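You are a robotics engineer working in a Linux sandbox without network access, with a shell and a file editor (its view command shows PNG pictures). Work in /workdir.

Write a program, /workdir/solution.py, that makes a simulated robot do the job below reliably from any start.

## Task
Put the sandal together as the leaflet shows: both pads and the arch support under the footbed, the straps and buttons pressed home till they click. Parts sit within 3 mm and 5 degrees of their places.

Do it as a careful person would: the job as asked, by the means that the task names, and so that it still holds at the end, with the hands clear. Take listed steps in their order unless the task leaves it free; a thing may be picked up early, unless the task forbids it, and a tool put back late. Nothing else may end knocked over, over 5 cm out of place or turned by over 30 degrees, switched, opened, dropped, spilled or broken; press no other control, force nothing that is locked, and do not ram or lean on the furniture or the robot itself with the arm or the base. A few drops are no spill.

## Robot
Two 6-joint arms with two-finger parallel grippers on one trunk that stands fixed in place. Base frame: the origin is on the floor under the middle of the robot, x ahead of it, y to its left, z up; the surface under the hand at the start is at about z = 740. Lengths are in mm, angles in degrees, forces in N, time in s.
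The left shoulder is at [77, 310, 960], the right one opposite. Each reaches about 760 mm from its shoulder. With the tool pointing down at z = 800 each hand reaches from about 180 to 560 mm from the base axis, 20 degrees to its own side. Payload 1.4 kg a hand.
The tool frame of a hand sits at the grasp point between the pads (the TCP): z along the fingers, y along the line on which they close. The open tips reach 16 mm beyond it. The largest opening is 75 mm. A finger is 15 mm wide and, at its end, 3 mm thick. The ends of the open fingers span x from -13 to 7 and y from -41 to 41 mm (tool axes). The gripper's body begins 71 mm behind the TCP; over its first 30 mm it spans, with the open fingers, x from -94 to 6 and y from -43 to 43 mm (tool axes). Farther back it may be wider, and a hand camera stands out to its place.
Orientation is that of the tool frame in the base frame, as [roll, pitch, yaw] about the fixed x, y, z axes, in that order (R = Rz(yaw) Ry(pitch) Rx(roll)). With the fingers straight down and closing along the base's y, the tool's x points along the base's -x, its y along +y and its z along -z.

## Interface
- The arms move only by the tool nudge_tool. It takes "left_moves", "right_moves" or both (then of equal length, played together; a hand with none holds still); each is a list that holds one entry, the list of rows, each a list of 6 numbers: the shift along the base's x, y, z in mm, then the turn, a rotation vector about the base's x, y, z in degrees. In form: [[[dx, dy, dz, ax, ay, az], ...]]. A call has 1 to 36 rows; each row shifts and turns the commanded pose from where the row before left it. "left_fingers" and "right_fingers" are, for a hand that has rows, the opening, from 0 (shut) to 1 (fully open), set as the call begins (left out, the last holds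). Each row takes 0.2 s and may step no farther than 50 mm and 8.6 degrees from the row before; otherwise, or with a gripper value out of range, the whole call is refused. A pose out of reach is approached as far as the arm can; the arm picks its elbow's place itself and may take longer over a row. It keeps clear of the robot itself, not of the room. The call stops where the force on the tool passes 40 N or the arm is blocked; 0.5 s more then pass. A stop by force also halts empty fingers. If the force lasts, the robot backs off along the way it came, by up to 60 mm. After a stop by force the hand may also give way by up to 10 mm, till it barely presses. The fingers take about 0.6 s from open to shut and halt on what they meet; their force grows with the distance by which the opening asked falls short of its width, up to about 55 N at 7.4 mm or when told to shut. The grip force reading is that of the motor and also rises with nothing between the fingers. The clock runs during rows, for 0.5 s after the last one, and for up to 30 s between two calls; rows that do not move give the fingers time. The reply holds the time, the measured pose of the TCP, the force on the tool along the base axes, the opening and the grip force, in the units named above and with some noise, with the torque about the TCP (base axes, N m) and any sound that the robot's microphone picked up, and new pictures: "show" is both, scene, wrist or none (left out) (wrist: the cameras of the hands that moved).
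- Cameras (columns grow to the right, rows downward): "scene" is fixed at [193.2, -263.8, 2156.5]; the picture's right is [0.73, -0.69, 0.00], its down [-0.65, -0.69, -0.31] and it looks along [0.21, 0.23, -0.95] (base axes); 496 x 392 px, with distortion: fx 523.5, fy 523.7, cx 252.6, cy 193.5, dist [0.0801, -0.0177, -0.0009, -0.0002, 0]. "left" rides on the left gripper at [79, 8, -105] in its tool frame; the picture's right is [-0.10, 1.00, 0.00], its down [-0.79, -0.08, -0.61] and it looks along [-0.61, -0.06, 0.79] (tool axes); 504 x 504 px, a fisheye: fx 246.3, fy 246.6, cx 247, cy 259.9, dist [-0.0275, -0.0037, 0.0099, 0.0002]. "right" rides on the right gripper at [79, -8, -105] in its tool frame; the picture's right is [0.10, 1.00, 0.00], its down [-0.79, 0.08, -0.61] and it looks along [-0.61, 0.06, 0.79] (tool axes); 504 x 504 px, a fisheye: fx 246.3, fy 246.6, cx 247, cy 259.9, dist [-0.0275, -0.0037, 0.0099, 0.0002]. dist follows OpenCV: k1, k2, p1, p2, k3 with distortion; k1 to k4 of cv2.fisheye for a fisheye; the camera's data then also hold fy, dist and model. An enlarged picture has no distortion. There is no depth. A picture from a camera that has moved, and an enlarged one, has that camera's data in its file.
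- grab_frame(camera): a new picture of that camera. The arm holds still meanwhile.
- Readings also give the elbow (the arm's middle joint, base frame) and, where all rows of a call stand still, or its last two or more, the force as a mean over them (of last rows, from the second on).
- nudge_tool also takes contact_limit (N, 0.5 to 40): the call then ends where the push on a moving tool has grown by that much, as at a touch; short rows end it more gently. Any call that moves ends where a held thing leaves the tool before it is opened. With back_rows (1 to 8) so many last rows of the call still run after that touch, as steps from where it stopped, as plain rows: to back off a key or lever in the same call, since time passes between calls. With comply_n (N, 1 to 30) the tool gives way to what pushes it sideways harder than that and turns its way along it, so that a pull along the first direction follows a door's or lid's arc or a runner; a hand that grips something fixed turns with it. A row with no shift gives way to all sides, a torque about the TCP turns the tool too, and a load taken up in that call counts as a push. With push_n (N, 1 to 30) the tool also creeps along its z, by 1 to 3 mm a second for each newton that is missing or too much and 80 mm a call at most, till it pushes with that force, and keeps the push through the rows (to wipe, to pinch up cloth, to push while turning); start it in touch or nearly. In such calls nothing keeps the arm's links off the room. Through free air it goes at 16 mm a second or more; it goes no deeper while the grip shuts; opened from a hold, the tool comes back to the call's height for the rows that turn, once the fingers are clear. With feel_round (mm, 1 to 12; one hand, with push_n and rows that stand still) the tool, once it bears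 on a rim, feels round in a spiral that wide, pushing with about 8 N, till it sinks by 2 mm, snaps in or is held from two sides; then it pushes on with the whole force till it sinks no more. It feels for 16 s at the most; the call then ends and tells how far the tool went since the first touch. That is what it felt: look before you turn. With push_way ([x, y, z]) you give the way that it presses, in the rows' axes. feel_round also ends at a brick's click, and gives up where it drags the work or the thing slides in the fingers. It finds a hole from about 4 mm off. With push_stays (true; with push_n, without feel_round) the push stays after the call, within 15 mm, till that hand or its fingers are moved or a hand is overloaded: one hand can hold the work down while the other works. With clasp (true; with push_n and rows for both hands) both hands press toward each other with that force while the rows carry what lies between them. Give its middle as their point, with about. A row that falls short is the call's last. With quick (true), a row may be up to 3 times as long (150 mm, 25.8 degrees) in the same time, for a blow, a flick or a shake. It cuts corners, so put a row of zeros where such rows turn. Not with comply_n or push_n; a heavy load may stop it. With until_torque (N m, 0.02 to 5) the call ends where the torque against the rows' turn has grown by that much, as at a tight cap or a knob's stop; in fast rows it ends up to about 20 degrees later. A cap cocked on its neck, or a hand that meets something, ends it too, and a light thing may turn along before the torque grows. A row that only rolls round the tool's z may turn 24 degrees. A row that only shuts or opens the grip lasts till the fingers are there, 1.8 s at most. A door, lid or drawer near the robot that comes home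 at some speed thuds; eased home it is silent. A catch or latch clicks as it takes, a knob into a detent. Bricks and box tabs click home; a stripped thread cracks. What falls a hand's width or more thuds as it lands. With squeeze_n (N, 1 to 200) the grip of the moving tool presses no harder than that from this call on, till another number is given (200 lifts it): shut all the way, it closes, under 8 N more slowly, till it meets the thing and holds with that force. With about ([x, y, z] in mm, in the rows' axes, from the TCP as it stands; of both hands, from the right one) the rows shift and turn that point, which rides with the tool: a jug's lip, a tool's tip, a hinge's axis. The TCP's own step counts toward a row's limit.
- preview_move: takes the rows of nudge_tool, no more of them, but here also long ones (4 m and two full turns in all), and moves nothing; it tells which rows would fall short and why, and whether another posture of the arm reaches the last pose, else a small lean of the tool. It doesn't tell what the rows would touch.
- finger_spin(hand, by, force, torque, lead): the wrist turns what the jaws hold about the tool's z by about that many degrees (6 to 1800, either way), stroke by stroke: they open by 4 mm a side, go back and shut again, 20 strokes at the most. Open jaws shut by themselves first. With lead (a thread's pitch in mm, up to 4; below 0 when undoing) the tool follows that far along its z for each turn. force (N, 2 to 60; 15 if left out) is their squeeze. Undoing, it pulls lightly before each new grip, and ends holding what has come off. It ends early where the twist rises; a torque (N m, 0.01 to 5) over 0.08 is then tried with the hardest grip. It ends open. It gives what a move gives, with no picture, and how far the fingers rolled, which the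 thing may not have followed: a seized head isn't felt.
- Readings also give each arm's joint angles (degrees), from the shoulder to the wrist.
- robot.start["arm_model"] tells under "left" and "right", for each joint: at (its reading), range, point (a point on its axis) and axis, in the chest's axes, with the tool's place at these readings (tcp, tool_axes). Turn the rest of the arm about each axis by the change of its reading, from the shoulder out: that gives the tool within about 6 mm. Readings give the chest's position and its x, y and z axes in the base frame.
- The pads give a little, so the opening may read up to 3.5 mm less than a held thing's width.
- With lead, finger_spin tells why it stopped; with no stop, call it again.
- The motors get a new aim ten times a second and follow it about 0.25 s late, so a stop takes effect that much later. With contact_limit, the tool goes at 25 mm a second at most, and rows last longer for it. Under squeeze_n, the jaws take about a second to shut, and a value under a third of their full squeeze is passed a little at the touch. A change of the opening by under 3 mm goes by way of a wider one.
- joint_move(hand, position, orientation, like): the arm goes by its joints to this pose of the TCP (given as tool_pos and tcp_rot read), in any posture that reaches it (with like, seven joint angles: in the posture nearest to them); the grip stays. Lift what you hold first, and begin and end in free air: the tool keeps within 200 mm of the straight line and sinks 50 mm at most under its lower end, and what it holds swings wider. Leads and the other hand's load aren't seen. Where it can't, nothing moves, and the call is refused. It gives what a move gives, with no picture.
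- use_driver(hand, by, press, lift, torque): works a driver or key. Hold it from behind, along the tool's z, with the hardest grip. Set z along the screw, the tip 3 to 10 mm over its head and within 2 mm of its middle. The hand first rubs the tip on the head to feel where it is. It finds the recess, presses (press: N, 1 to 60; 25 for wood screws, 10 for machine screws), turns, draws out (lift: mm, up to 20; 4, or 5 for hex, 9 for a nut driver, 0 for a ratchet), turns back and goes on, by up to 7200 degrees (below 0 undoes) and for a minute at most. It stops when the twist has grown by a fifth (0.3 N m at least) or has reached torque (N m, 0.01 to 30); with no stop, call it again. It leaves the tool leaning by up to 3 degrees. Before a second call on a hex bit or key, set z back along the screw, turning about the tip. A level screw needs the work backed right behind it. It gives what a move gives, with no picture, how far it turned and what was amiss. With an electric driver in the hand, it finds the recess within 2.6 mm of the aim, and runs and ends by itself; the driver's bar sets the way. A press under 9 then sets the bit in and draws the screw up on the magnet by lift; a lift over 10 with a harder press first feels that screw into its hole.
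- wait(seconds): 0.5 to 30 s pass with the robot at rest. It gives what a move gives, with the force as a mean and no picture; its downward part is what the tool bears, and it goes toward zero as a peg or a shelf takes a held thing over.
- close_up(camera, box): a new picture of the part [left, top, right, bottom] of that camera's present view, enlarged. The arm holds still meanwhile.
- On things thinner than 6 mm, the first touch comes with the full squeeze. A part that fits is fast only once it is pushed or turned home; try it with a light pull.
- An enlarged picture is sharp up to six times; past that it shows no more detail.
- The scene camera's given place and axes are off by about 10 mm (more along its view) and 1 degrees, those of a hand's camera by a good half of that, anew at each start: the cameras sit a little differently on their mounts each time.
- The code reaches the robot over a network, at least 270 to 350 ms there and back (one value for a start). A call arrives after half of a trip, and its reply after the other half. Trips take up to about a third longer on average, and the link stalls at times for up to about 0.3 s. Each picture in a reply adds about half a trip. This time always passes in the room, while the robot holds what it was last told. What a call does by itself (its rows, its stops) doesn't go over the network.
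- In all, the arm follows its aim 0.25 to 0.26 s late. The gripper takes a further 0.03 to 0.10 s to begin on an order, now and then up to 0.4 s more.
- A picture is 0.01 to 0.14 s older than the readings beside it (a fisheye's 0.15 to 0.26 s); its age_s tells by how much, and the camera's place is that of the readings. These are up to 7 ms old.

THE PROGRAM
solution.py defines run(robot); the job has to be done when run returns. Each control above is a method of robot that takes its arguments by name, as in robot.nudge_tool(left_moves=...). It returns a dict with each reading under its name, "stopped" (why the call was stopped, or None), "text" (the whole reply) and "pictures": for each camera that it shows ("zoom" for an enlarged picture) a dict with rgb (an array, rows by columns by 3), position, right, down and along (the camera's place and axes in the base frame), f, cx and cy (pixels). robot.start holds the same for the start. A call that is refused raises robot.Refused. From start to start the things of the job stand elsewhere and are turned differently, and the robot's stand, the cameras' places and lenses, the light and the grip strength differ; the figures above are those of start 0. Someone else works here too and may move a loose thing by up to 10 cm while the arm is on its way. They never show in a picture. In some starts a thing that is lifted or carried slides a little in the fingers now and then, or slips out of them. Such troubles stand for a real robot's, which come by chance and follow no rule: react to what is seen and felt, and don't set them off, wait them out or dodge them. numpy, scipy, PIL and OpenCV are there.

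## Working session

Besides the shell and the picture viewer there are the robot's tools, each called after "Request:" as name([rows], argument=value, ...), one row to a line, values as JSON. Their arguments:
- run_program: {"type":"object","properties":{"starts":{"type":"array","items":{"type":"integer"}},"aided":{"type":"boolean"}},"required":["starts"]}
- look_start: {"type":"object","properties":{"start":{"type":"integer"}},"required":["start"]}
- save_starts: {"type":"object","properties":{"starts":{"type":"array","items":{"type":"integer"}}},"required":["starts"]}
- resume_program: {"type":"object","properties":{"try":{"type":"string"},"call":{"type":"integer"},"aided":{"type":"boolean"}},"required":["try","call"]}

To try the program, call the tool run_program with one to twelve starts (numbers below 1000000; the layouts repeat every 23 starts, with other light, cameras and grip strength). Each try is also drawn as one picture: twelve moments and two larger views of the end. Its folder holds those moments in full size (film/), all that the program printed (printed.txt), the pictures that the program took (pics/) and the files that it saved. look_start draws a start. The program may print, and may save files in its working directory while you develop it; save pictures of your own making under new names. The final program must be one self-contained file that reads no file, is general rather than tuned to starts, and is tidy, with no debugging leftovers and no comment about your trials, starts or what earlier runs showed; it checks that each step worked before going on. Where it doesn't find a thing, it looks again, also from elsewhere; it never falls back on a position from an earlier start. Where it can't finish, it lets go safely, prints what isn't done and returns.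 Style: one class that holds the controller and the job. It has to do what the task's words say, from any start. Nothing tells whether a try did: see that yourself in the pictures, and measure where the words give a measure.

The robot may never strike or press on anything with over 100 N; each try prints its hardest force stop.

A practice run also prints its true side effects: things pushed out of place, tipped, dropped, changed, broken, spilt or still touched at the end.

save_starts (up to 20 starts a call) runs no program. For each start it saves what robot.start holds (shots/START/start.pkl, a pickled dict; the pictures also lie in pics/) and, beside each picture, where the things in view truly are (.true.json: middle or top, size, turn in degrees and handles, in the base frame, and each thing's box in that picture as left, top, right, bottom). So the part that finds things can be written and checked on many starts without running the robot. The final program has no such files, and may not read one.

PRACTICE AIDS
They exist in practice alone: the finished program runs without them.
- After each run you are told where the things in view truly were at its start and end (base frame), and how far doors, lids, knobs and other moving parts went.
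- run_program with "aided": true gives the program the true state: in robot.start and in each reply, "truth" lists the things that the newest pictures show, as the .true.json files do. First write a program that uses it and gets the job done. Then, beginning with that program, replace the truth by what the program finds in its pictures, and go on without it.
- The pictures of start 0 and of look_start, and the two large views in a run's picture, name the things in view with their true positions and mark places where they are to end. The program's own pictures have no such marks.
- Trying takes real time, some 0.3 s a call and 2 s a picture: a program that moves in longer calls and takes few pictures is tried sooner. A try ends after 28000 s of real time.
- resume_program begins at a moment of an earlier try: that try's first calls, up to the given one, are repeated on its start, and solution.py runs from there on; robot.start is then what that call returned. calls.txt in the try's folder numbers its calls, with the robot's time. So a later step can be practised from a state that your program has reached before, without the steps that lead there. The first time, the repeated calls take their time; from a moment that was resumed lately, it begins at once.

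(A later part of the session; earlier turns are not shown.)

View /workdir/pics/a.png

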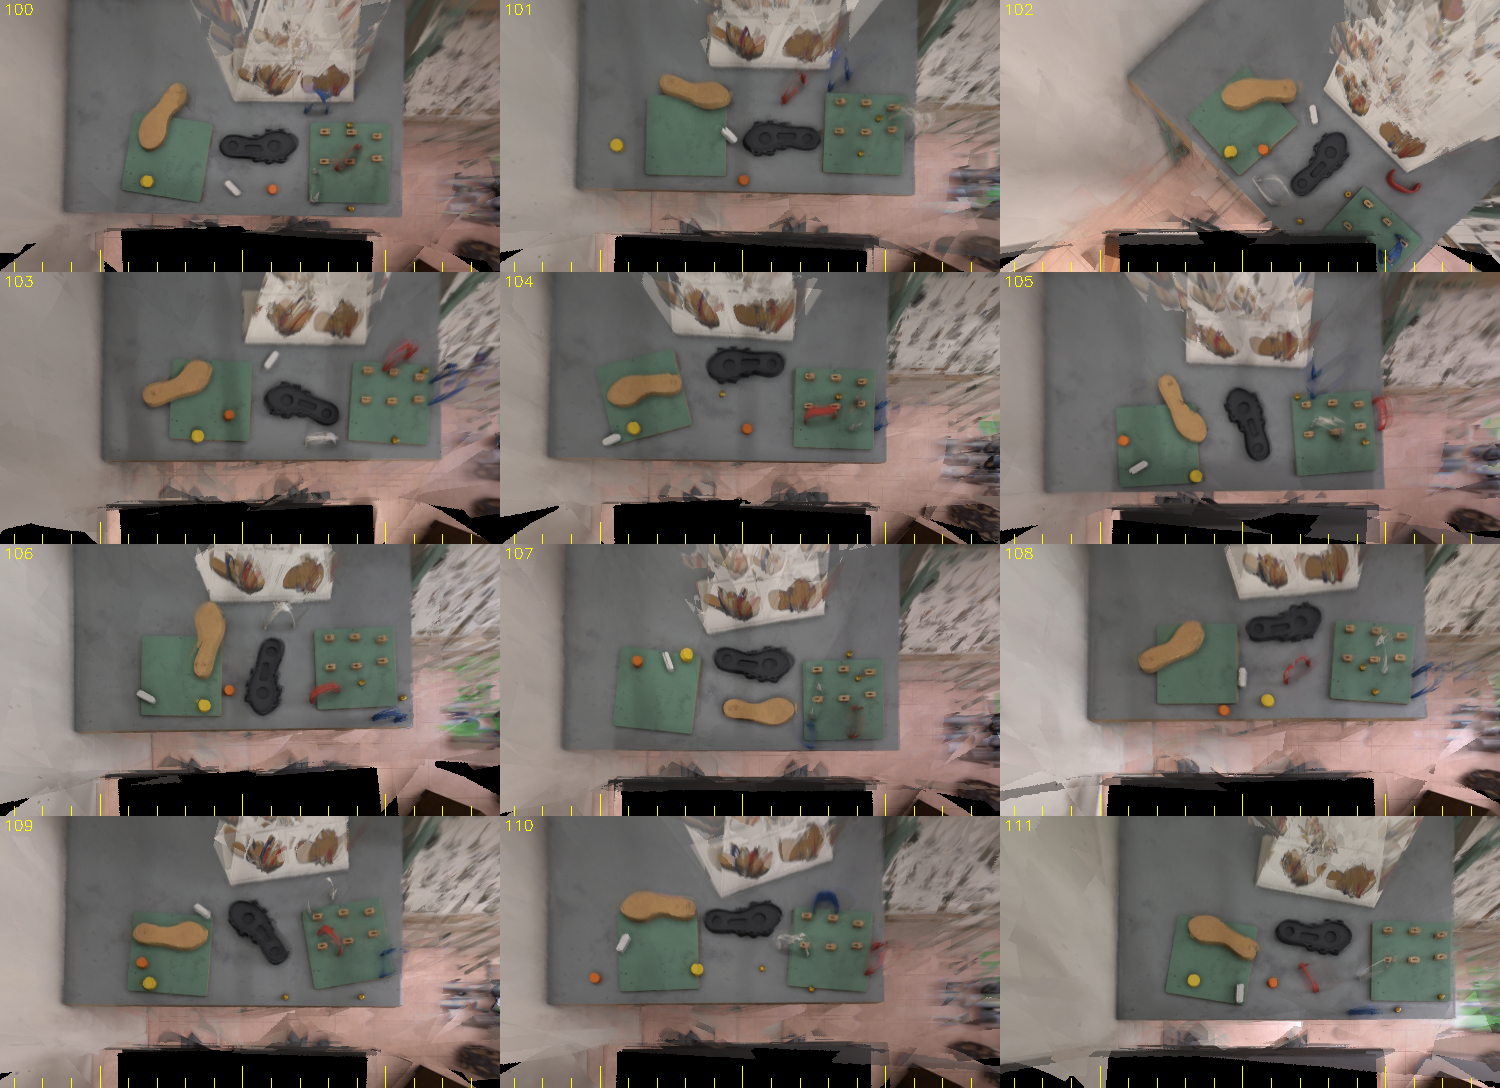

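```bash
cd /workdir && ls -la . src dev runs | head -120
```

```text
.:
total 60
drwxr-xr-x  9 agent agent 4096 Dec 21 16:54 .
drwxr-xr-x 22 root  root  4096 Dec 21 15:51 ..
drwxr-xr-x  2 agent agent 4096 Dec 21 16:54 __pycache__
drwxr-xr-x  3 agent agent 4096 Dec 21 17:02 dev
-rw-r--r--  1 agent agent  786 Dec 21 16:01 mont.py
-rw-r--r--  1 agent agent 1187 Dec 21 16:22 o1.txt
drwxr-xr-x  2 agent agent 4096 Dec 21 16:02 pics
drwxr-xr-x 31 agent agent 4096 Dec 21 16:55 runs
drwxr-xr-x 42 agent agent 4096 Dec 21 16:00 shots
-rw-r--r--  1 agent agent 1840 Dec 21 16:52 solution.py
drwxr-xr-x  2 agent agent 4096 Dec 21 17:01 src
drwxr-xr-x  3 agent agent 4096 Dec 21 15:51 start0
-rw-r--r--  1 agent agent  676 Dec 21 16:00 tab.py
-rw-r--r--  1 agent agent  699 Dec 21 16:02 tab2.py

dev:
total 112
drwxr-xr-x 3 agent agent 4096 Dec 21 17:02 .
drwxr-xr-x 9 agent agent 4096 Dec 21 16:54 ..
drwxr-xr-x 2 agent agent 4096 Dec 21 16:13 __pycache__
-rw-r--r-- 1 agent agent 4826 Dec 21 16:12 base.py
-rw-r--r-- 1 agent agent 1538 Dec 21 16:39 chart.py
-rw-r--r-- 1 agent agent 1255 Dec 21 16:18 ex.py
-rw-r--r-- 1 agent agent 2582 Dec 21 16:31 fing.pkl
-rw-r--r-- 1 agent agent  240 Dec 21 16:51 lib.py
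-rw-r--r-- 1 agent agent 4221 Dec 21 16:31 m_fing.py
-rw-r--r-- 1 agent agent 4194 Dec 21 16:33 m_kin.py
-rw-r--r-- 1 agent agent 3019 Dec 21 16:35 m_kin2.py
-rw-r--r-- 1 agent agent  352 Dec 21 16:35 m_kin3.py
-rw-r--r-- 1 agent agent  464 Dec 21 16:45 m_kin4.py
-rw-r--r-- 1 agent agent 1141 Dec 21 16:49 m_kin5.py
-rw-r--r-- 1 agent agent  884 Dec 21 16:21 m_out.py
-rw-r--r-- 1 agent agent 1522 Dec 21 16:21 m_strap.py
-rw-r--r-- 1 agent agent 1698 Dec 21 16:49 outlines.txt
-rw-r--r-- 1 agent agent 3712 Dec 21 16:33 params.pkl
-rw-r--r-- 1 agent agent 8718 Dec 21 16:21 shapes.py
-rw-r--r-- 1 agent agent 1423 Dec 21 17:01 sv.py
-rw-r--r-- 1 agent agent 1373 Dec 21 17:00 t_cal.py
-rw-r--r-- 1 agent agent 1905 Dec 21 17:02 t_col.py
-rw-r--r-- 1 agent agent  780 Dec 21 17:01 t_prep.py

runs:
total 124
drwxr-xr-x 31 agent agent 4096 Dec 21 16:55 .
drwxr-xr-x  9 agent agent 4096 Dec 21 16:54 ..
drwxr-xr-x  3 agent agent 4096 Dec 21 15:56 002_start1
drwxr-xr-x  4 agent agent 4096 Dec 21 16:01 004_start0
drwxr-xr-x  4 agent agent 4096 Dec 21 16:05 005_start0
drwxr-xr-x  4 agent agent 4096 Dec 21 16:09 006_start10
drwxr-xr-x  4 agent agent 4096 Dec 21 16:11 006_start6
drwxr-xr-x  4 agent agent 4096 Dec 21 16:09 006_start7
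drwxr-xr-x  4 agent agent 4096 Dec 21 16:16 007_start29
drwxr-xr-x  4 agent agent 4096 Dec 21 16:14 007_start30
drwxr-xr-x  4 agent agent 4096 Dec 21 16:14 007_start33
drwxr-xr-x  4 agent agent 4096 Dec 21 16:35 008_start26
drwxr-xr-x  4 agent agent 4096 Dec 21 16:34 008_start29
drwxr-xr-x  4 agent agent 4096 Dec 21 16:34 008_start3
drwxr-xr-x  4 agent agent 4096 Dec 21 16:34 008_start41
drwxr-xr-x  4 agent agent 4096 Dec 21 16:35 008_start52
drwxr-xr-x  4 agent agent 4096 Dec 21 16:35 008_start6
drwxr-xr-x  4 agent agent 4096 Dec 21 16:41 009_start6
drwxr-xr-x  4 agent agent 4096 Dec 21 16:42 010_start6
drwxr-xr-x  4 agent agent 4096 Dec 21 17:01 011_start100
drwxr-xr-x  4 agent agent 4096 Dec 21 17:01 011_start101
drwxr-xr-x  4 agent agent 4096 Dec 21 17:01 011_start102
drwxr-xr-x  4 agent agent 4096 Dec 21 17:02 011_start103
drwxr-xr-x  4 agent agent 4096 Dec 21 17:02 011_start104
drwxr-xr-x  4 agent agent 4096 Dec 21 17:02 011_start105
drwxr-xr-x  4 agent agent 4096 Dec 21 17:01 011_start106
drwxr-xr-x  4 agent agent 4096 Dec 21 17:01 011_start107
drwxr-xr-x  4 agent agent 4096 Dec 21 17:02 011_start108
drwxr-xr-x  4 agent agent 4096 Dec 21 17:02 011_start109
drwxr-xr-x  4 agent agent 4096 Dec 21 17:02 011_start110
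drwxr-xr-x  4 agent agent 4096 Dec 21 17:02 011_start111

src:
total 68
drwxr-xr-x 2 agent agent  4096 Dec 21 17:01 .
drwxr-xr-x 9 agent agent  4096 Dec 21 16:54 ..
-rw-r--r-- 1 agent agent  4407 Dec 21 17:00 10_geom.py
-rw-r--r-- 1 agent agent  8729 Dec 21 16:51 20_solid.py
-rw-r--r-- 1 agent agent  8576 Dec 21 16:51 30_parts.py
-rw-r--r-- 1 agent agent  5213 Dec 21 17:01 40_arm.py
-rw-r--r-- 1 agent agent  5078 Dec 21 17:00 50_vision.py
-rw-r--r-- 1 agent agent 10892 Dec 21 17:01 70_job.py
```

```bash
cd /workdir && cat src/10_geom.py src/20_solid.py
```

```text
from types import SimpleNamespace as Record

import cv2
import numpy as np
from scipy.interpolate import CubicSpline
from scipy.optimize import least_squares
from scipy.spatial.transform import Rotation

# ---------------------------------------------------------------- rigid motions (mm, degrees)

X, Y, Z = np.eye(3)
HANDS = ("left", "right")
TABLE = 740.0


def unit(v):
    v = np.asarray(v, float)
    return v / (np.linalg.norm(v, axis=-1, keepdims=True) + 1e-12)


def norm(v):
    return float(np.linalg.norm(v))


def shift(vector):
    """The 4x4 shift by a vector. This and the next helpers also take stacks."""
    vector = np.asarray(vector, float)
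    T = np.tile(np.eye(4), vector.shape[:-1] + (1, 1))
    T[..., :3, 3] = vector
    return T


def turn(vector):
    """The 4x4 turn about the origin by a rotation vector."""
    vector = np.asarray(vector, float)
    T = shift(vector * 0)
    T[..., :3, :3] = Rotation.from_rotvec(vector.reshape(-1, 3), degrees=True).as_matrix().reshape(vector.shape + (3,))
    return T


def about(axis, degrees):
    return turn(np.multiply.outer(degrees, axis))


def inv(T):
    out = shift(-np.einsum("...ji,...j->...i", T[..., :3, :3], T[..., :3, 3]))
    out[..., :3, :3] = np.swapaxes(T[..., :3, :3], -1, -2)
    return out


def apply(T, points):
    points = np.asarray(points, float)
    return points @ np.swapaxes(T[..., :3, :3], -1, -2) + (T[..., None, :3, 3] if points.ndim > 1 else T[..., :3, 3])


def moved(T, step):
    """T shifted by step[:3] and turned about its own origin by step[3:], in the outer axes."""
    step = np.asarray(step, float)
    out = turn(step[..., 3:]) @ T
    out[..., :3, 3] = T[..., :3, 3] + step[..., :3]
    return out


def gap(T, start):
    """The step that takes start to T."""
    R = (T @ inv(start))[..., :3, :3]
    turned = Rotation.from_matrix(R.reshape(-1, 3, 3)).as_rotvec(degrees=True).reshape(R.shape[:-1])
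    return np.concatenate([T[..., :3, 3] - start[..., :3, 3], turned], -1)


def frame(origin, x, y, z):
    T = shift(origin)
    T[:3, :3] = Rotation.from_matrix(np.array([x, y, z], float).T).as_matrix()
    return T


def raised(T, height):
    return shift(np.multiply.outer(height, Z)) @ T


def angle(a, b):
    return float(np.degrees(np.arccos(np.clip(unit(a) @ unit(b), -1, 1))))


def heading(v):
    return float(np.degrees(np.arctan2(v[1], v[0])))


def swing(a, b):
    """The shortest turn that takes direction a to direction b."""
    return turn(unit(np.cross(a, b)) * angle(a, b))


def down(yaw=0.0, lean=0.0):
    """A tool that points down, its camera looking toward yaw, its tips leaning that way by lean."""
    return turn(Z * yaw) @ turn(Y * (180 - lean))


# ---------------------------------------------------------------- cameras

def project(cam, points):
    """Pixels of points that are given in the camera's axes."""
    x, y, z = np.atleast_2d(points).T
    k = cam.get("dist")
    if cam.get("model") == "fisheye":
        r = np.hypot(x, y) + 1e-9
        t = np.arctan2(r, z)
        s = t * np.polyval([k[3], k[2], k[1], k[0], 1], t * t) / r
        x, y = x * s, y * s
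    else:
        z = np.maximum(z, 1e-3)
        x, y = x / z, y / z
        if k is not None:
            r2 = np.minimum(x * x + y * y, 2.0)
            s = np.polyval([k[4], k[1], k[0], 1], r2)
            x, y = (x * s + 2 * k[2] * x * y + k[3] * (r2 + 2 * x * x),
                    y * s + 2 * k[3] * x * y + k[2] * (r2 + 2 * y * y))
    return np.c_[cam["f"] * x + cam["cx"], cam.get("fy", cam["f"]) * y + cam["cy"]]


def rays(cam, pixels):
    """Directions, in the camera's axes, in which it sees these pixels."""
    pixels = np.atleast_2d(np.asarray(pixels, float))
    flat = (pixels - [cam["cx"], cam["cy"]]) / cam["f"]
    for _ in range(8):
        out = np.c_[flat, np.ones(len(flat))]
        if cam.get("model") == "fisheye":
            t = np.linalg.norm(flat, axis=1)
            out = np.c_[unit(flat) * np.sin(t)[:, None], np.cos(t)]
        flat = flat + (pixels - project(cam, out)) / cam["f"]
    return unit(out)


def camera_pose(cam):
    return frame(cam["position"], cam["right"], cam["down"], cam["along"])


def sample(image, pixels):
    """Interpolated values of an image at an (n, m, 2) array of pixels."""
    return cv2.remap(image, pixels.astype(np.float32), None, cv2.INTER_LINEAR,
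                     borderMode=cv2.BORDER_REPLICATE)


# ---------------------------------------------------------------- solids and their outlines

def loft(rings, caps=(True, True), sign=1, crease=None, recess=False):
    """A skin through rings of equally many points, as vertices, triangles and edges.

    sign tells whether the skin shows more (1) or less (-1) of the part's tint than what lies
    beyond its edges, 2 that it differs in brightness either way, and 0 that it only hides things.
    A recess begins at its rim and is seen from inside. The edges of ring number crease count
    even where they are no silhouette.
    """
    rings = np.asarray(rings, float)
    r, n = rings.shape[:2]
    V = rings.reshape(-1, 3)
    at = np.arange(r * n).reshape(r, n)
    after = np.roll(at, -1, 1)
    quads = np.stack([at[:-1], after[:-1], after[1:], at[1:]], -1)
    normal = unit(np.cross(V[quads[..., 2]] - V[quads[..., 0]], V[quads[..., 3]] - V[quads[..., 1]]))
    middle = V[quads].mean(2)
    ends = [unit(np.cross(V[at[k]], V[after[k]]).sum(0)) for k in (0, -1)]
    along = np.sign(ends[0] @ (rings[1].mean(0) - rings[0].mean(0))) or 1.0
    side = -along if recess else along
    first = np.tile(-ends[0] * along, (1, n, 1))
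    last = np.tile(ends[1] * side, (1, n, 1))
    normals = np.concatenate([first, normal * side, last])
    inward = [rings[k] + np.cross(ends[k], V[after[k]] - rings[k]) * s for k, s in ((0, 1 - 2 * recess), (-1, 1))]
    middles = np.concatenate([inward[0][None], middle, inward[1][None]])

    def pairs(faces):
        return np.concatenate([np.stack([faces[:-1], faces[1:]], 2).reshape(-1, 2, 3),
                               np.stack([np.roll(faces[1:-1], 1, 1), faces[1:-1]], 2).reshape(-1, 2, 3)])

    edges = np.concatenate([np.stack([at, after], -1).reshape(-1, 2), np.stack([at[:-1], at[1:]], -1).reshape(-1, 2)])
    way = unit(V[edges[:, 1]] - V[edges[:, 0]])[:, None]
    into = pairs(middles) - V[edges[:, :1]]
    into = unit(into - way * (into * way).sum(-1, keepdims=True))
    quads = quads.reshape(-1, 4)
    triangles = [quads[:, :3], quads[:, [0, 2, 3]]]
    i = np.arange(n // 2)
    for k, cap in zip((0, -1), caps):
        if cap and not recess:
            triangles += [at[k][np.c_[i, i + 1, n - 1 - i]], at[k][np.c_[i + 1, n - 2 - i, n - 1 - i]]]
    creased = np.zeros(len(edges), bool)
    if crease is not None:
        creased[at[crease]] = True
    signs = np.full(len(edges), sign)
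    if recess:
        signs[(r - 1) * n:] = 0
    return Record(V=V, triangles=np.concatenate(triangles), edges=edges, normals=pairs(normals), into=into,
                  crease=creased, sign=signs)


def solid(tint, *lofts):
    """Lofts joined to one part. tint weighs the logarithms of red, green and blue."""
    first = np.cumsum([0] + [len(part.V) for part in lofts])
    out = Record(tint=np.array(tint, np.float32))
    for key in vars(lofts[0]):
        indexed = key in ("triangles", "edges")
        setattr(out, key, np.concatenate([getattr(part, key) + k if indexed else getattr(part, key)
                                          for part, k in zip(lofts, first)]))
    return out


def prism(outline, levels, **options):
    """A loft of a counter-clockwise outline, drawn in by inset at each (z, inset) of levels."""
    ahead = unit(np.roll(outline, -1, 0) - outline)
    both = ahead + np.roll(ahead, 1, 0)
    inward = both[:, ::-1] * [-1, 1] / (both * ahead).sum(1, keepdims=True)
    return loft([np.c_[outline + inward * inset, np.full(len(outline), z)] for z, inset in levels], **options)


def circle(radius, centre=(0, 0), n=32):
    a = np.arange(n) * 2 * np.pi / n
    return np.c_[np.cos(a), np.sin(a)] * radius + centre


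def oblong(length, width, radius=0.0, centre=(0, 0)):
    corners = np.array([(1, 1), (-1, 1), (-1, -1), (1, -1)]) * (np.array([length, width]) / 2 - radius)
    a = np.radians(np.arange(4)[:, None] * 90 + np.linspace(0, 90, 6 if radius else 1))
    return (corners[:, None] + radius * np.stack([np.cos(a), np.sin(a)], -1)).reshape(-1, 2) + centre


def smooth(points, pieces):
    """A closed spline through points."""
    points = np.vstack([points, points[:1]])
    s = np.r_[0, np.cumsum(np.linalg.norm(np.diff(points, axis=0), axis=1) ** 0.5)]
    at = np.interp(np.arange((len(s) - 1) * pieces) / pieces, np.arange(len(s)), s)
    return CubicSpline(s, points, bc_type="periodic")(at)


def skin(shape, spacing=1.3):
    """Points spread evenly over a shape, in random order."""
    chance = np.random.default_rng(0)
    corners = shape.V[shape.triangles]
    area = np.linalg.norm(np.cross(corners[:, 1] - corners[:, 0], corners[:, 2] - corners[:, 0]), axis=1) / 2
    picked = chance.choice(len(area), int(area.sum() / spacing ** 2), p=area / area.sum())
    return np.einsum("nk,nkj->nj", chance.dirichlet([1, 1, 1], len(picked)), corners[picked])


def hidden(points, triangles, margin=0.8):
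    """Which points lie behind one of the triangles; all is given in a camera's axes."""
    out = np.zeros(len(points), bool)
    triangles = triangles[(triangles[..., 2] > 5).all(1)]
    flat = triangles[..., :2] / triangles[..., 2:]
    p = points[:, :2] / np.maximum(points[:, 2:], 1)
    low, high = flat.min(1), flat.max(1)
    i, j = np.nonzero((p[:, :1] >= low[:, 0]) & (p[:, :1] <= high[:, 0]) & (p[:, 1:] >= low[:, 1]) & (p[:, 1:] <= high[:, 1]))
    d = flat[j] - p[i, None]
    w = d[:, [1, 2, 0], 0] * d[:, [2, 0, 1], 1] - d[:, [1, 2, 0], 1] * d[:, [2, 0, 1], 0]
    w = w / (w.sum(1, keepdims=True) + 1e-15)
    nearness = (w / triangles[j, :, 2]).sum(1)
    out[i[(w > 0).all(1) & (nearness * (points[i, 2] - margin) > 1)]] = True
    return out


def contour(shape, T, view, count=260):
    """Points on the visible edges of a shape whose pose is T in the axes of the view's camera."""
    a, b = shape.V[shape.edges[:, 0]], shape.V[shape.edges[:, 1]]
    front = (shape.normals * (inv(T)[:3, 3] - a)[:, None]).sum(-1) > 0
    e = np.flatnonzero(((front[:, 0] != front[:, 1]) | (shape.crease & front.all(1))) & (shape.sign != 0))
    size = np.array(view.cam["rgb"].shape[1::-1])
    ends = [np.clip(project(view.cam, apply(T, p[e])), 0, size) for p in (a, b)]
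    run = np.r_[0, np.cumsum(np.linalg.norm(ends[0] - ends[1], axis=1))]
    s = np.arange(0.7, run[-1], max(1.5, run[-1] / count))
    k = np.searchsorted(run, s) - 1
    t, e = ((s - run[k]) / (run[k + 1] - run[k]))[:, None], e[k]
    P = a[e] + t * (b[e] - a[e])
    seen = apply(T, P)
    u = project(view.cam, seen)
    along = unit(project(view.cam, apply(T, P + 0.1 * unit(b[e] - a[e]))) - u)
    inside = project(view.cam, apply(T, P + 0.1 * shape.into[e, 1 - front[e, 0]])) - u
    n = along[:, ::-1] * [1, -1]
    n *= -np.sign((n * inside).sum(1, keepdims=True))
    keep = (u > 3).all(1) & (u < size - 4).all(1) & (seen[:, 2] > 10)
    if keep.any():
        beside = rays(view.cam, u + n * view.cam["f"] * 0.25 / np.maximum(seen[:, 2:], 10))
        keep &= ~hidden(beside * np.linalg.norm(seen, axis=1, keepdims=True), apply(T, shape.V)[shape.triangles])
        for other in view.blockers:
            keep &= ~hidden(seen, other, 0.3)
        if view.mask is not None:
            col, row = np.clip(u, 0, size - 1).astype(int).T
            keep &= view.mask[row, col] == 0
    return Record(P=P[keep], u=u[keep], n=n[keep], sign=shape.sign[e][keep], edge=e[keep], t=t[keep])


def find_edges(view, tint, outline, reach):
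    """How far out along each normal the picture has the edge, and how clear that is (0 to 1)."""
    s = np.arange(-reach - 3, reach + 3.1, 0.5)
    along = outline.n[:, ::-1] * [1, -1]
    line = outline.u[:, None] + outline.n[:, None] * s[:, None]
    rgb = sum(sample(view.rgb, line + along[:, None] * d) for d in (-1, 0, 1)) / 3
    change = np.log((rgb[:, 4:-8] + 6) / (rgb[:, 8:-4] + 6))
    fall = np.where(outline.sign[:, None] == 2, np.abs(change.mean(-1)), change @ tint * outline.sign[:, None])
    fall = np.minimum(fall, 0.35 + 0.3 * fall)
    best = np.argmax(fall * (1 - 0.6 * (s[6:-6] / (reach + 0.5)) ** 2), 1)
    rows = np.arange(len(best))[:, None]
    near = rgb[rows, best[:, None] + np.arange(13)]
    mix = (near * (near[:, 1:4].mean(1) - near[:, 9:12].mean(1))[:, None]).sum(-1)
    slope = np.maximum(mix[:, 2:-4] - mix[:, 4:-2], 0)
    slope = np.maximum(slope - 0.4 * slope.max(1, keepdims=True), 1e-9)
    offset = s[best + 6] + (slope * np.arange(-1.5, 1.6, 0.5)).sum(1) / slope.sum(1)
    return offset, np.clip((fall[rows[:, 0], best] - 0.03) / 0.15, 0, 1)


def make_view(cam, pose, blockers=(), mask=None):
    """A picture with its camera's pose, and what hides things in it (triangles or a mask)."""
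    return Record(cam=cam, pose=pose, rgb=cam["rgb"].astype(np.float32), blockers=list(blockers), mask=mask)
```

```bash
cd /workdir && cat src/30_parts.py src/40_arm.py
```

```text
# ---------------------------------------------------------------- the parts and what stands about them

# A part's origin lies in the middle of its underside. The outsole's x axis points to the toe.
SOLE_EDGE = smooth([
    (-131.9, 0.6), (-130.5, -10.1), (-125.8, -20.3), (-116.6, -29.6), (-103.9, -35.0), (-89.0, -37.7),
    (-71.6, -38.5), (-51.9, -38.4), (-32.1, -39.1), (-22.2, -40.8), (-17.9, -45.3), (-16.2, -49.8),
    (-13.0, -52.0), (3.6, -51.9), (7.2, -50.2), (12.3, -47.4), (19.6, -48.1), (24.9, -51.2), (27.8, -56.5),
    (30.7, -58.2), (47.2, -58.4), (50.6, -56.9), (54.1, -52.6), (61.6, -50.3), (67.8, -50.5), (71.6, -52.9),
    (75.2, -54.4), (92.4, -54.3), (94.7, -52.0), (95.6, -40.9), (100.1, -34.9), (111.3, -26.0), (122.5, -14.2),
    (129.1, -2.5), (131.1, 8.0), (129.7, 18.0), (123.8, 28.6), (112.2, 38.5), (100.9, 44.9), (96.5, 49.1),
    (94.8, 55.4), (91.8, 58.0), (75.5, 57.9), (71.8, 56.3), (67.4, 52.2), (60.1, 51.0), (54.1, 51.9),
    (50.2, 55.2), (46.6, 56.1), (29.9, 55.9), (27.3, 52.3), (27.0, 43.5), (22.7, 37.2), (16.5, 34.2),
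    (11.1, 33.5), (7.0, 35.2), (3.2, 36.4), (-13.6, 36.4), (-16.1, 34.4), (-18.5, 29.9), (-23.0, 26.6),
    (-29.0, 25.7), (-41.2, 28.4), (-56.1, 31.7), (-71.0, 34.8), (-85.7, 36.3), (-99.2, 35.5), (-110.3, 32.9),
    (-119.6, 27.4), (-126.5, 19.5), (-130.5, 10.5)], 2)
CAVITY_EDGE = smooth([
    (-127.3, 0.6), (-126.1, -9.2), (-121.0, -19.4), (-110.0, -28.2), (-91.4, -33.0), (-71.6, -34.2),
    (-51.8, -34.1), (-32.1, -34.9), (-17.3, -36.2), (-0.1, -39.4), (17.2, -43.1), (34.5, -46.2), (51.7, -47.1),
    (69.0, -44.2), (86.5, -37.6), (103.6, -26.6), (118.4, -12.1), (126.9, 8.0), (119.7, 26.5), (104.6, 37.9),
    (87.4, 44.5), (70.0, 46.7), (52.6, 45.5), (35.5, 39.0), (17.9, 29.8), (0.4, 23.4), (-16.7, 20.4),
    (-31.5, 21.7), (-51.3, 26.2), (-71.0, 30.3), (-90.7, 31.9), (-108.9, 28.6), (-119.6, 21.3), (-125.5, 11.5)], 3)
HEEL_POCKET, BALL_POCKET, ARCH_POCKET = (-89.4, 0.1), (57.2, 0.1), (-16.6, -7.9)
TOE_SLOTS, MIDDLE_SLOTS, INSTEP_SLOTS = (83.1, 1.7, 100), (39.2, -1.1, 102), (-4.7, -7.7, 76)  # x, y, span
POCKET_FLOOR, SLOT_FLOOR, CAVITY_FLOOR, RIM = 4.0, 9.0, 11.0, 19.0
BOARD_TOP, SOCKET_TOP = TABLE + 9, TABLE + 20
BRIGHT, YELLOWISH, REDDISH, BLUISH = (1 / 3, 1 / 3, 1 / 3), (0.5, 0.5, -1), (1, -0.6, -0.4), (-1, 0, 1)
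WARM, GREENISH, WHITISH = (1, 0, -1), (-0.75, 1.5, -0.75), (0, 0, 1)
PAD_MIDDLE = np.array([1.0, 0, 10])
LEANS = np.arange(-37.5, 38, 7.5)
ALL_ROUND = np.arange(-180, 180, 7.5)


def grips(place, leans, width, seating, sides=(0,), depth=0.0):
    """Grips that close along the y axis of the frame place and come down its z axis, leaning.

    Each is the tool's pose on the part, the part's width there, and the cost of seating the part so held.
    """
    return [(place @ about(Z, side) @ about(Y, 180 - lean) @ shift(depth * Z - PAD_MIDDLE), width,
             seating + (lean / 20) ** 2) for side in sides for lean in leans]


def make_part(name, colour, shape, folds=1, holds=(), seat=(0, 0, 0), rests=(0,), bulk=None, **more):
    """folds tells the symmetry about z, and rests by which turns about y the part may lie."""
    points = skin(bulk or shape)
    turns = about(Y, np.array(rests, float))
    middle = (points.min(0) + points.max(0)) / 2
    lying = [shift(np.r_[-apply(T, middle)[:2], -apply(T, shape.V)[:, 2].min()]) @ T for T in turns]
    poses, widths, seating = (np.array(column) for column in zip(*holds)) if holds else (None,) * 3
    return Record(name=name, colour=colour, shape=shape, skin=points, middle=middle, rests=np.array(lying),
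                  radius=np.linalg.norm(points - middle, axis=1).max(), folds=about(Z, np.arange(folds) * 360 / folds),
                  grips=poses, widths=widths, seating=seating, seat=shift(seat), pose=None, seated=False,
                  **{"clicks": False, "carrier": None, **more})


def make_outsole():
    lofts = [prism(SOLE_EDGE, [(0, 0), (RIM - 1.8, 0), (RIM, 1.8)], caps=(False, False), sign=-1),
             prism(CAVITY_EDGE, [(RIM, -1.8), (RIM - 1.8, 0), (CAVITY_FLOOR, 0)], recess=True, crease=1)]
    for edge in circle(17.6, HEEL_POCKET), circle(21.6, BALL_POCKET), oblong(67.2, 23.4, 8.1, ARCH_POCKET):
        lofts.append(prism(edge, [(CAVITY_FLOOR, 0), (POCKET_FLOOR, 0)], recess=True, crease=0))
    for x, y, span in TOE_SLOTS, MIDDLE_SLOTS, INSTEP_SLOTS:
        lofts += [prism(oblong(14.8, 4.9, 0, (x, y + side * span / 2)), [(RIM, -1.7), (RIM - 1.7, 0), (SLOT_FLOOR, 0)],
                        recess=True, crease=1) for side in (-1, 1)]
    waist = grips(shift((-33, -6.5, 11)) @ about(Z, -6), LEANS, 65.5, 0, (0, 180))
    return make_part("outsole", "black", solid(BRIGHT, *lofts), 1, waist,
                     bulk=solid(BRIGHT, prism(SOLE_EDGE, [(0, 0), (RIM, 0)])))


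def make_pad(name, colour, tint, radius, pocket):
    shape = solid(tint, prism(circle(radius), [(0, 1), (1, 0), (12.5, 0), (14, 1.5)]))
    return make_part(name, colour, shape, 24, grips(shift(Z * 12), LEANS, 2 * radius, 0), (*pocket, POCKET_FLOOR))


def make_arch():
    shape = solid(WHITISH, prism(oblong(66, 22, 7.5), [(0, 1), (1, 0), (12.5, 0), (14, 1.5)]))
    holds = grips(shift(Z * 12), LEANS, 22, 0) + grips(shift(Z * 12) @ about(Z, 90), LEANS, 66, 6)
    return make_part("arch support", "white", shape, 2, holds, (*ARCH_POCKET, POCKET_FLOOR))


def make_footbed():
    shape = solid(WARM, prism(CAVITY_EDGE, [(0, 1.8), (1, 0.8), (16.4, 0.8), (18, 2.4)]))
    waist = grips(shift((-24, -7.4, 13)) @ about(Z, -4.8), LEANS, 54.2, 0, (0, 180))
    return make_part("footbed", "tan", shape, 1, waist, (0, 0, CAVITY_FLOOR))


def make_strap(name, colour, tint, slots, height, stud):
    """A band on two tabs, whose centre line is a superellipse that reaches this height."""
    half = slots[2] / 2
    a = np.linspace(0, np.pi / 2, 300)
    line = np.vstack([(half, 10), np.c_[half * np.cos(a) ** 0.685, 15 + (height - 15) * np.sin(a) ** 0.685]])
    run = np.r_[0, np.cumsum(np.linalg.norm(np.diff(line, axis=0), axis=1))]
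    line = np.column_stack([np.interp(np.linspace(0, run[-1], 13), run, column) for column in line.T])
    line = np.vstack([line, line[-2::-1] * [-1, 1]])
    normal = unit(np.gradient(line, axis=0))[:, ::-1] * [1, -1]
    normal[[0, -1]] = (1, 0), (-1, 0)
    outer = line + normal * 2.5
    inner = line - normal * (2.5 + 3.5 * np.maximum(0, 1 - np.abs(line[:, :1]) / 25))
    rings = [[(x, *p) for x, p in ((10, o), (11, o - n), (11, i + n), (10, i), (-10, i), (-11, i + n), (-11, o - n), (-10, o))]
             for o, i, n in zip(outer, inner, normal)]
    lofts = [loft(rings)] + [prism(oblong(14, 4, 0, (0, y)), [(0, 1.2), (1.2, 0), (10, 0)], caps=(True, False))
                             for y in (-half, half)]
    if stud:
        lofts.append(prism(circle(2.7, n=12), [(height + 2.5, 0), (height + 7.8, 0), (height + 9, 1.2)], sign=0))
    holds = grips(shift(Z * (height - 1.7)) @ about(Z, 90), LEANS, 22, 0, depth=5)
    for k in 2, 4, 6, 8:
        across = np.r_[0, normal[k]]
        place = frame((0, *line[k]), np.cross(across, X), across, X)
        holds += grips(place, ALL_ROUND[::1 if k < 5 else 2], 5, np.inf, (0, 180))
    return make_part(name, colour, solid(tint, *lofts), 2, holds, (*slots[:2], SLOT_FLOOR),
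                     (0, 90) if stud else (0, 90, 180), clicks=True, crown=height + 2.5)


def make_button(strap):
    shape = solid(YELLOWISH, prism(circle(10), [(0, 0), (7.5, 0), (9, 0.6), (10.3, 2.3), (11.4, 5.2), (12, 9)]),
                  prism(circle(3.2, n=16), [(0, -1.1), (1.1, 0)], recess=True, crease=0, sign=2))
    holds = [(T, width, cost if cost < 7 else np.inf) for T, width, cost in grips(shift(Z * 7), ALL_ROUND, 20, 0)]
    return make_part(f"button of the {strap.name}", "brass", shape, 24, holds, strap.seat[:3, 3] + Z * strap.crown,
                     (0, 90, 180), clicks=True, carrier=strap)


def make_steps():
    """The parts that go into the outsole, in the order of the leaflet."""
    middle = make_strap("middle strap", "white", WHITISH, MIDDLE_SLOTS, 63.2, True)
    instep = make_strap("instep strap", "blue", BLUISH, INSTEP_SLOTS, 77.5, True)
    return [make_pad("heel pad", "orange", WARM, 17, HEEL_POCKET), make_arch(),
            make_pad("ball pad", "yellow", YELLOWISH, 21, BALL_POCKET), make_footbed(),
            make_strap("toe strap", "red", REDDISH, TOE_SLOTS, 50.1, False), middle, instep,
            make_button(middle), make_button(instep)]


def make_board():
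    return make_part("board", "green", solid(GREENISH, prism(oblong(280, 280), [(8.95, 0), (9, 0)])), 4)


# ---------------------------------------------------------------- the arms

# An arm has the joints: azimuth, shoulder, elbow, wrist pitch, wrist side and roll.
AXES = np.array([Z, Y, Y, Y, X, Z])
LINKS = np.array([(0, 0, 0), (20, 0, 0), (0, 0, 264), (0, 0, 252.2), (0, 0, 73.7), (0, 0, 0), (43.9, 0, 166.8)])
LOW = np.array([-120, -60, 12, -74.2, -70, -118])
HIGH = np.array([120, 118, 155, 101.8, 70, 118])
FRICTION = np.array([0.12, 0.16, 0.16, 0.3, 0.45, 0.5])

# An arm's errors, usual values and spreads: joint offsets, sag, pose of the base, place of the tool.
USUAL_ERRORS = np.r_[0, 0, 0, 0, 0, 0, 0, 0.13, 0.02, 0.72, 1.47, 0.28, 0, 0, -1, 0, -0.85, 0, 0, 0.3, -1.9]
ERROR_SPREAD = np.r_[0.8, 0.8, 1.1, 1.5, 2, 2.5, 0.01, 0.1, 0.15, 0.25, 0.3, 0.3, 5, 4, 2.5, 0.3, 0.3, 0.2, 0.7, 0.7, 1]


def chain(q):
    """The frames of the six joints and of the tool, in the axes of the arm's base."""
    q = np.asarray(q, float)
    frames = [np.eye(4)]
    for k in range(6):
        frames.append(frames[-1] @ shift(LINKS[k]) @ about(AXES[k], q[..., k]))
    return np.stack(frames[1:] + [frames[-1] @ shift(LINKS[6])], -3)


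def joints_at(T):
    """The joint angles for a tool pose in the axes of the arm's base; out of reach, the elbow is straight."""
    x, y, z = np.moveaxis(apply(T, -LINKS[6]), -1, 0)
    azimuth = np.arctan2(y, x)
    c, s = np.cos(azimuth)[..., None], np.sin(azimuth)[..., None]
    out, across = c * T[..., 0, :3] + s * T[..., 1, :3], c * T[..., 1, :3] - s * T[..., 0, :3]
    pitch = np.arctan2(out[..., 2], T[..., 2, 2]) % (2 * np.pi)
    upper, fore, wrist = LINKS[2:5, 2]
    r, z = np.hypot(x, y) - LINKS[1, 0] - wrist * np.sin(pitch), z - wrist * np.cos(pitch)
    elbow = np.arccos(np.clip((r * r + z * z - upper ** 2 - fore ** 2) / (2 * upper * fore), -1, 1))
    shoulder = np.arctan2(r, z) - np.arctan2(fore * np.sin(elbow), upper + fore * np.cos(elbow))
    return np.degrees(np.stack([azimuth, shoulder, elbow, pitch - shoulder - elbow,
                                -np.arcsin(np.clip(across[..., 2], -1, 1)),
                                np.arctan2(across[..., 0], across[..., 1])], -1))


def deflection(q, errors):
    """How far the true joint angles lie from those read: a constant and a sag under the hand's weight."""
    frames = chain(q)
    lever = apply(frames[..., 6, :, :], (-30, 0, -110))[..., None, :] - frames[..., :6, :3, 3]
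    axes = np.einsum("...kij,kj->...ki", frames[..., :6, :3, :3], AXES)
    return errors[..., :6] + errors[..., 6:12] * np.cross(lever, axes)[..., 2] / 100


def true_tool(base, q, errors):
    return moved(base, errors[..., 12:18]) @ chain(q + deflection(q, errors))[..., 6, :, :] @ shift(errors[..., 18:])


# ---------------------------------------------------------------- the hands (tool axes)

# Sections of a finger: z, x toward the camera, x away from it, and y of the outer and inner face past the opening.
FINGER = np.array([(16, 2.7, -1.2, 2.7, 0), (14.15, 7.3, -3.7, 2.2, -0.3), (8, 7.6, -9.5, 3.25, -0.3),
                   (0, 7.6, -16.3, 4.6, -0.3), (-8, 7.5, -23.4, 6.1, 0.1), (-16, 8, -30.5, 7.75, 0.6),
                   (-26, 8, -41, 12, 1), (-38, 8.1, -52, 16.9, 1.4), (-50, 9.5, -66, 21.5, 2)])
CAMERA_AT = np.array([79.2, 7.9, -104.8])
FULL_OPENING = 75.0


def finger_rings(width):
    return np.array([[[(x, side * (width / 2 + y), z) for x, y in ((near, inner), (near, outer), (far, (inner + outer) / 2), (far, inner))]
                      for z, near, far, outer, inner in FINGER] for side in (1, -1)])


def finger_shape(width):
    shape = solid(BRIGHT, *(loft(rings, sign=-1) for rings in finger_rings(width)))
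    x, _, z = shape.V[shape.edges].min(1).T
    shape.sign[(z < -45) | ((z < -20) & (x < -20))] = 0
    return shape


def box(low, high, spacing):
    """Points on the surface of a box."""
    axes = [np.linspace(a, b, max(2, round((b - a) / spacing) + 1)) for a, b in zip(low, high)]
    points = np.stack(np.meshgrid(*axes), -1).reshape(-1, 3)
    return points[((points == low) | (points == high)).any(1)]


def ball(radius):
    """Points on a sphere."""
    return unit(box((-1, -1, -1), (1, 1, 1), 1)) * radius


def hand_pieces(width):
    """Convex clouds of points that cover a hand: finger tips and roots, body, motor and camera."""
    rings = finger_rings(width)
    foot = np.array([(x, width / 2 + y, z) for x in (-96, 9) for y in (0, 27) for z in (-54, -68)])
    lens = [(x, y, z) for x, z in ((72, -112), (87, -99), (105, -116), (90, -130)) for y in (-20, 0, 20)]
    return [*rings[:, :6].reshape(2, -1, 3), *rings[:, 5:].reshape(2, -1, 3), foot, foot * [1, -1, 1],
            box((-94, -45, -95), (8, 45, -62), 30), box((-76, -30, -170), (-12, 30, -95), 30), np.array(lens)]


def arm_balls(frames):
    """The middles of balls that cover an arm from the shoulder to the wrist."""
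    shoulder, elbow, wrist, middle = (frames[..., k, None, :3, 3] for k in (1, 2, 3, 4))
    t = np.linspace(0, 1, 6)[:-1, None]
    return np.concatenate([shoulder + (elbow - shoulder) * t, elbow + (wrist - elbow) * t, wrist, middle], -2)


ARM_RADIUS = 48
CHEST = np.array([(-100, -450, -150), (160, 450, -85)])  # the plate that bears the arms, from the chest's origin
```

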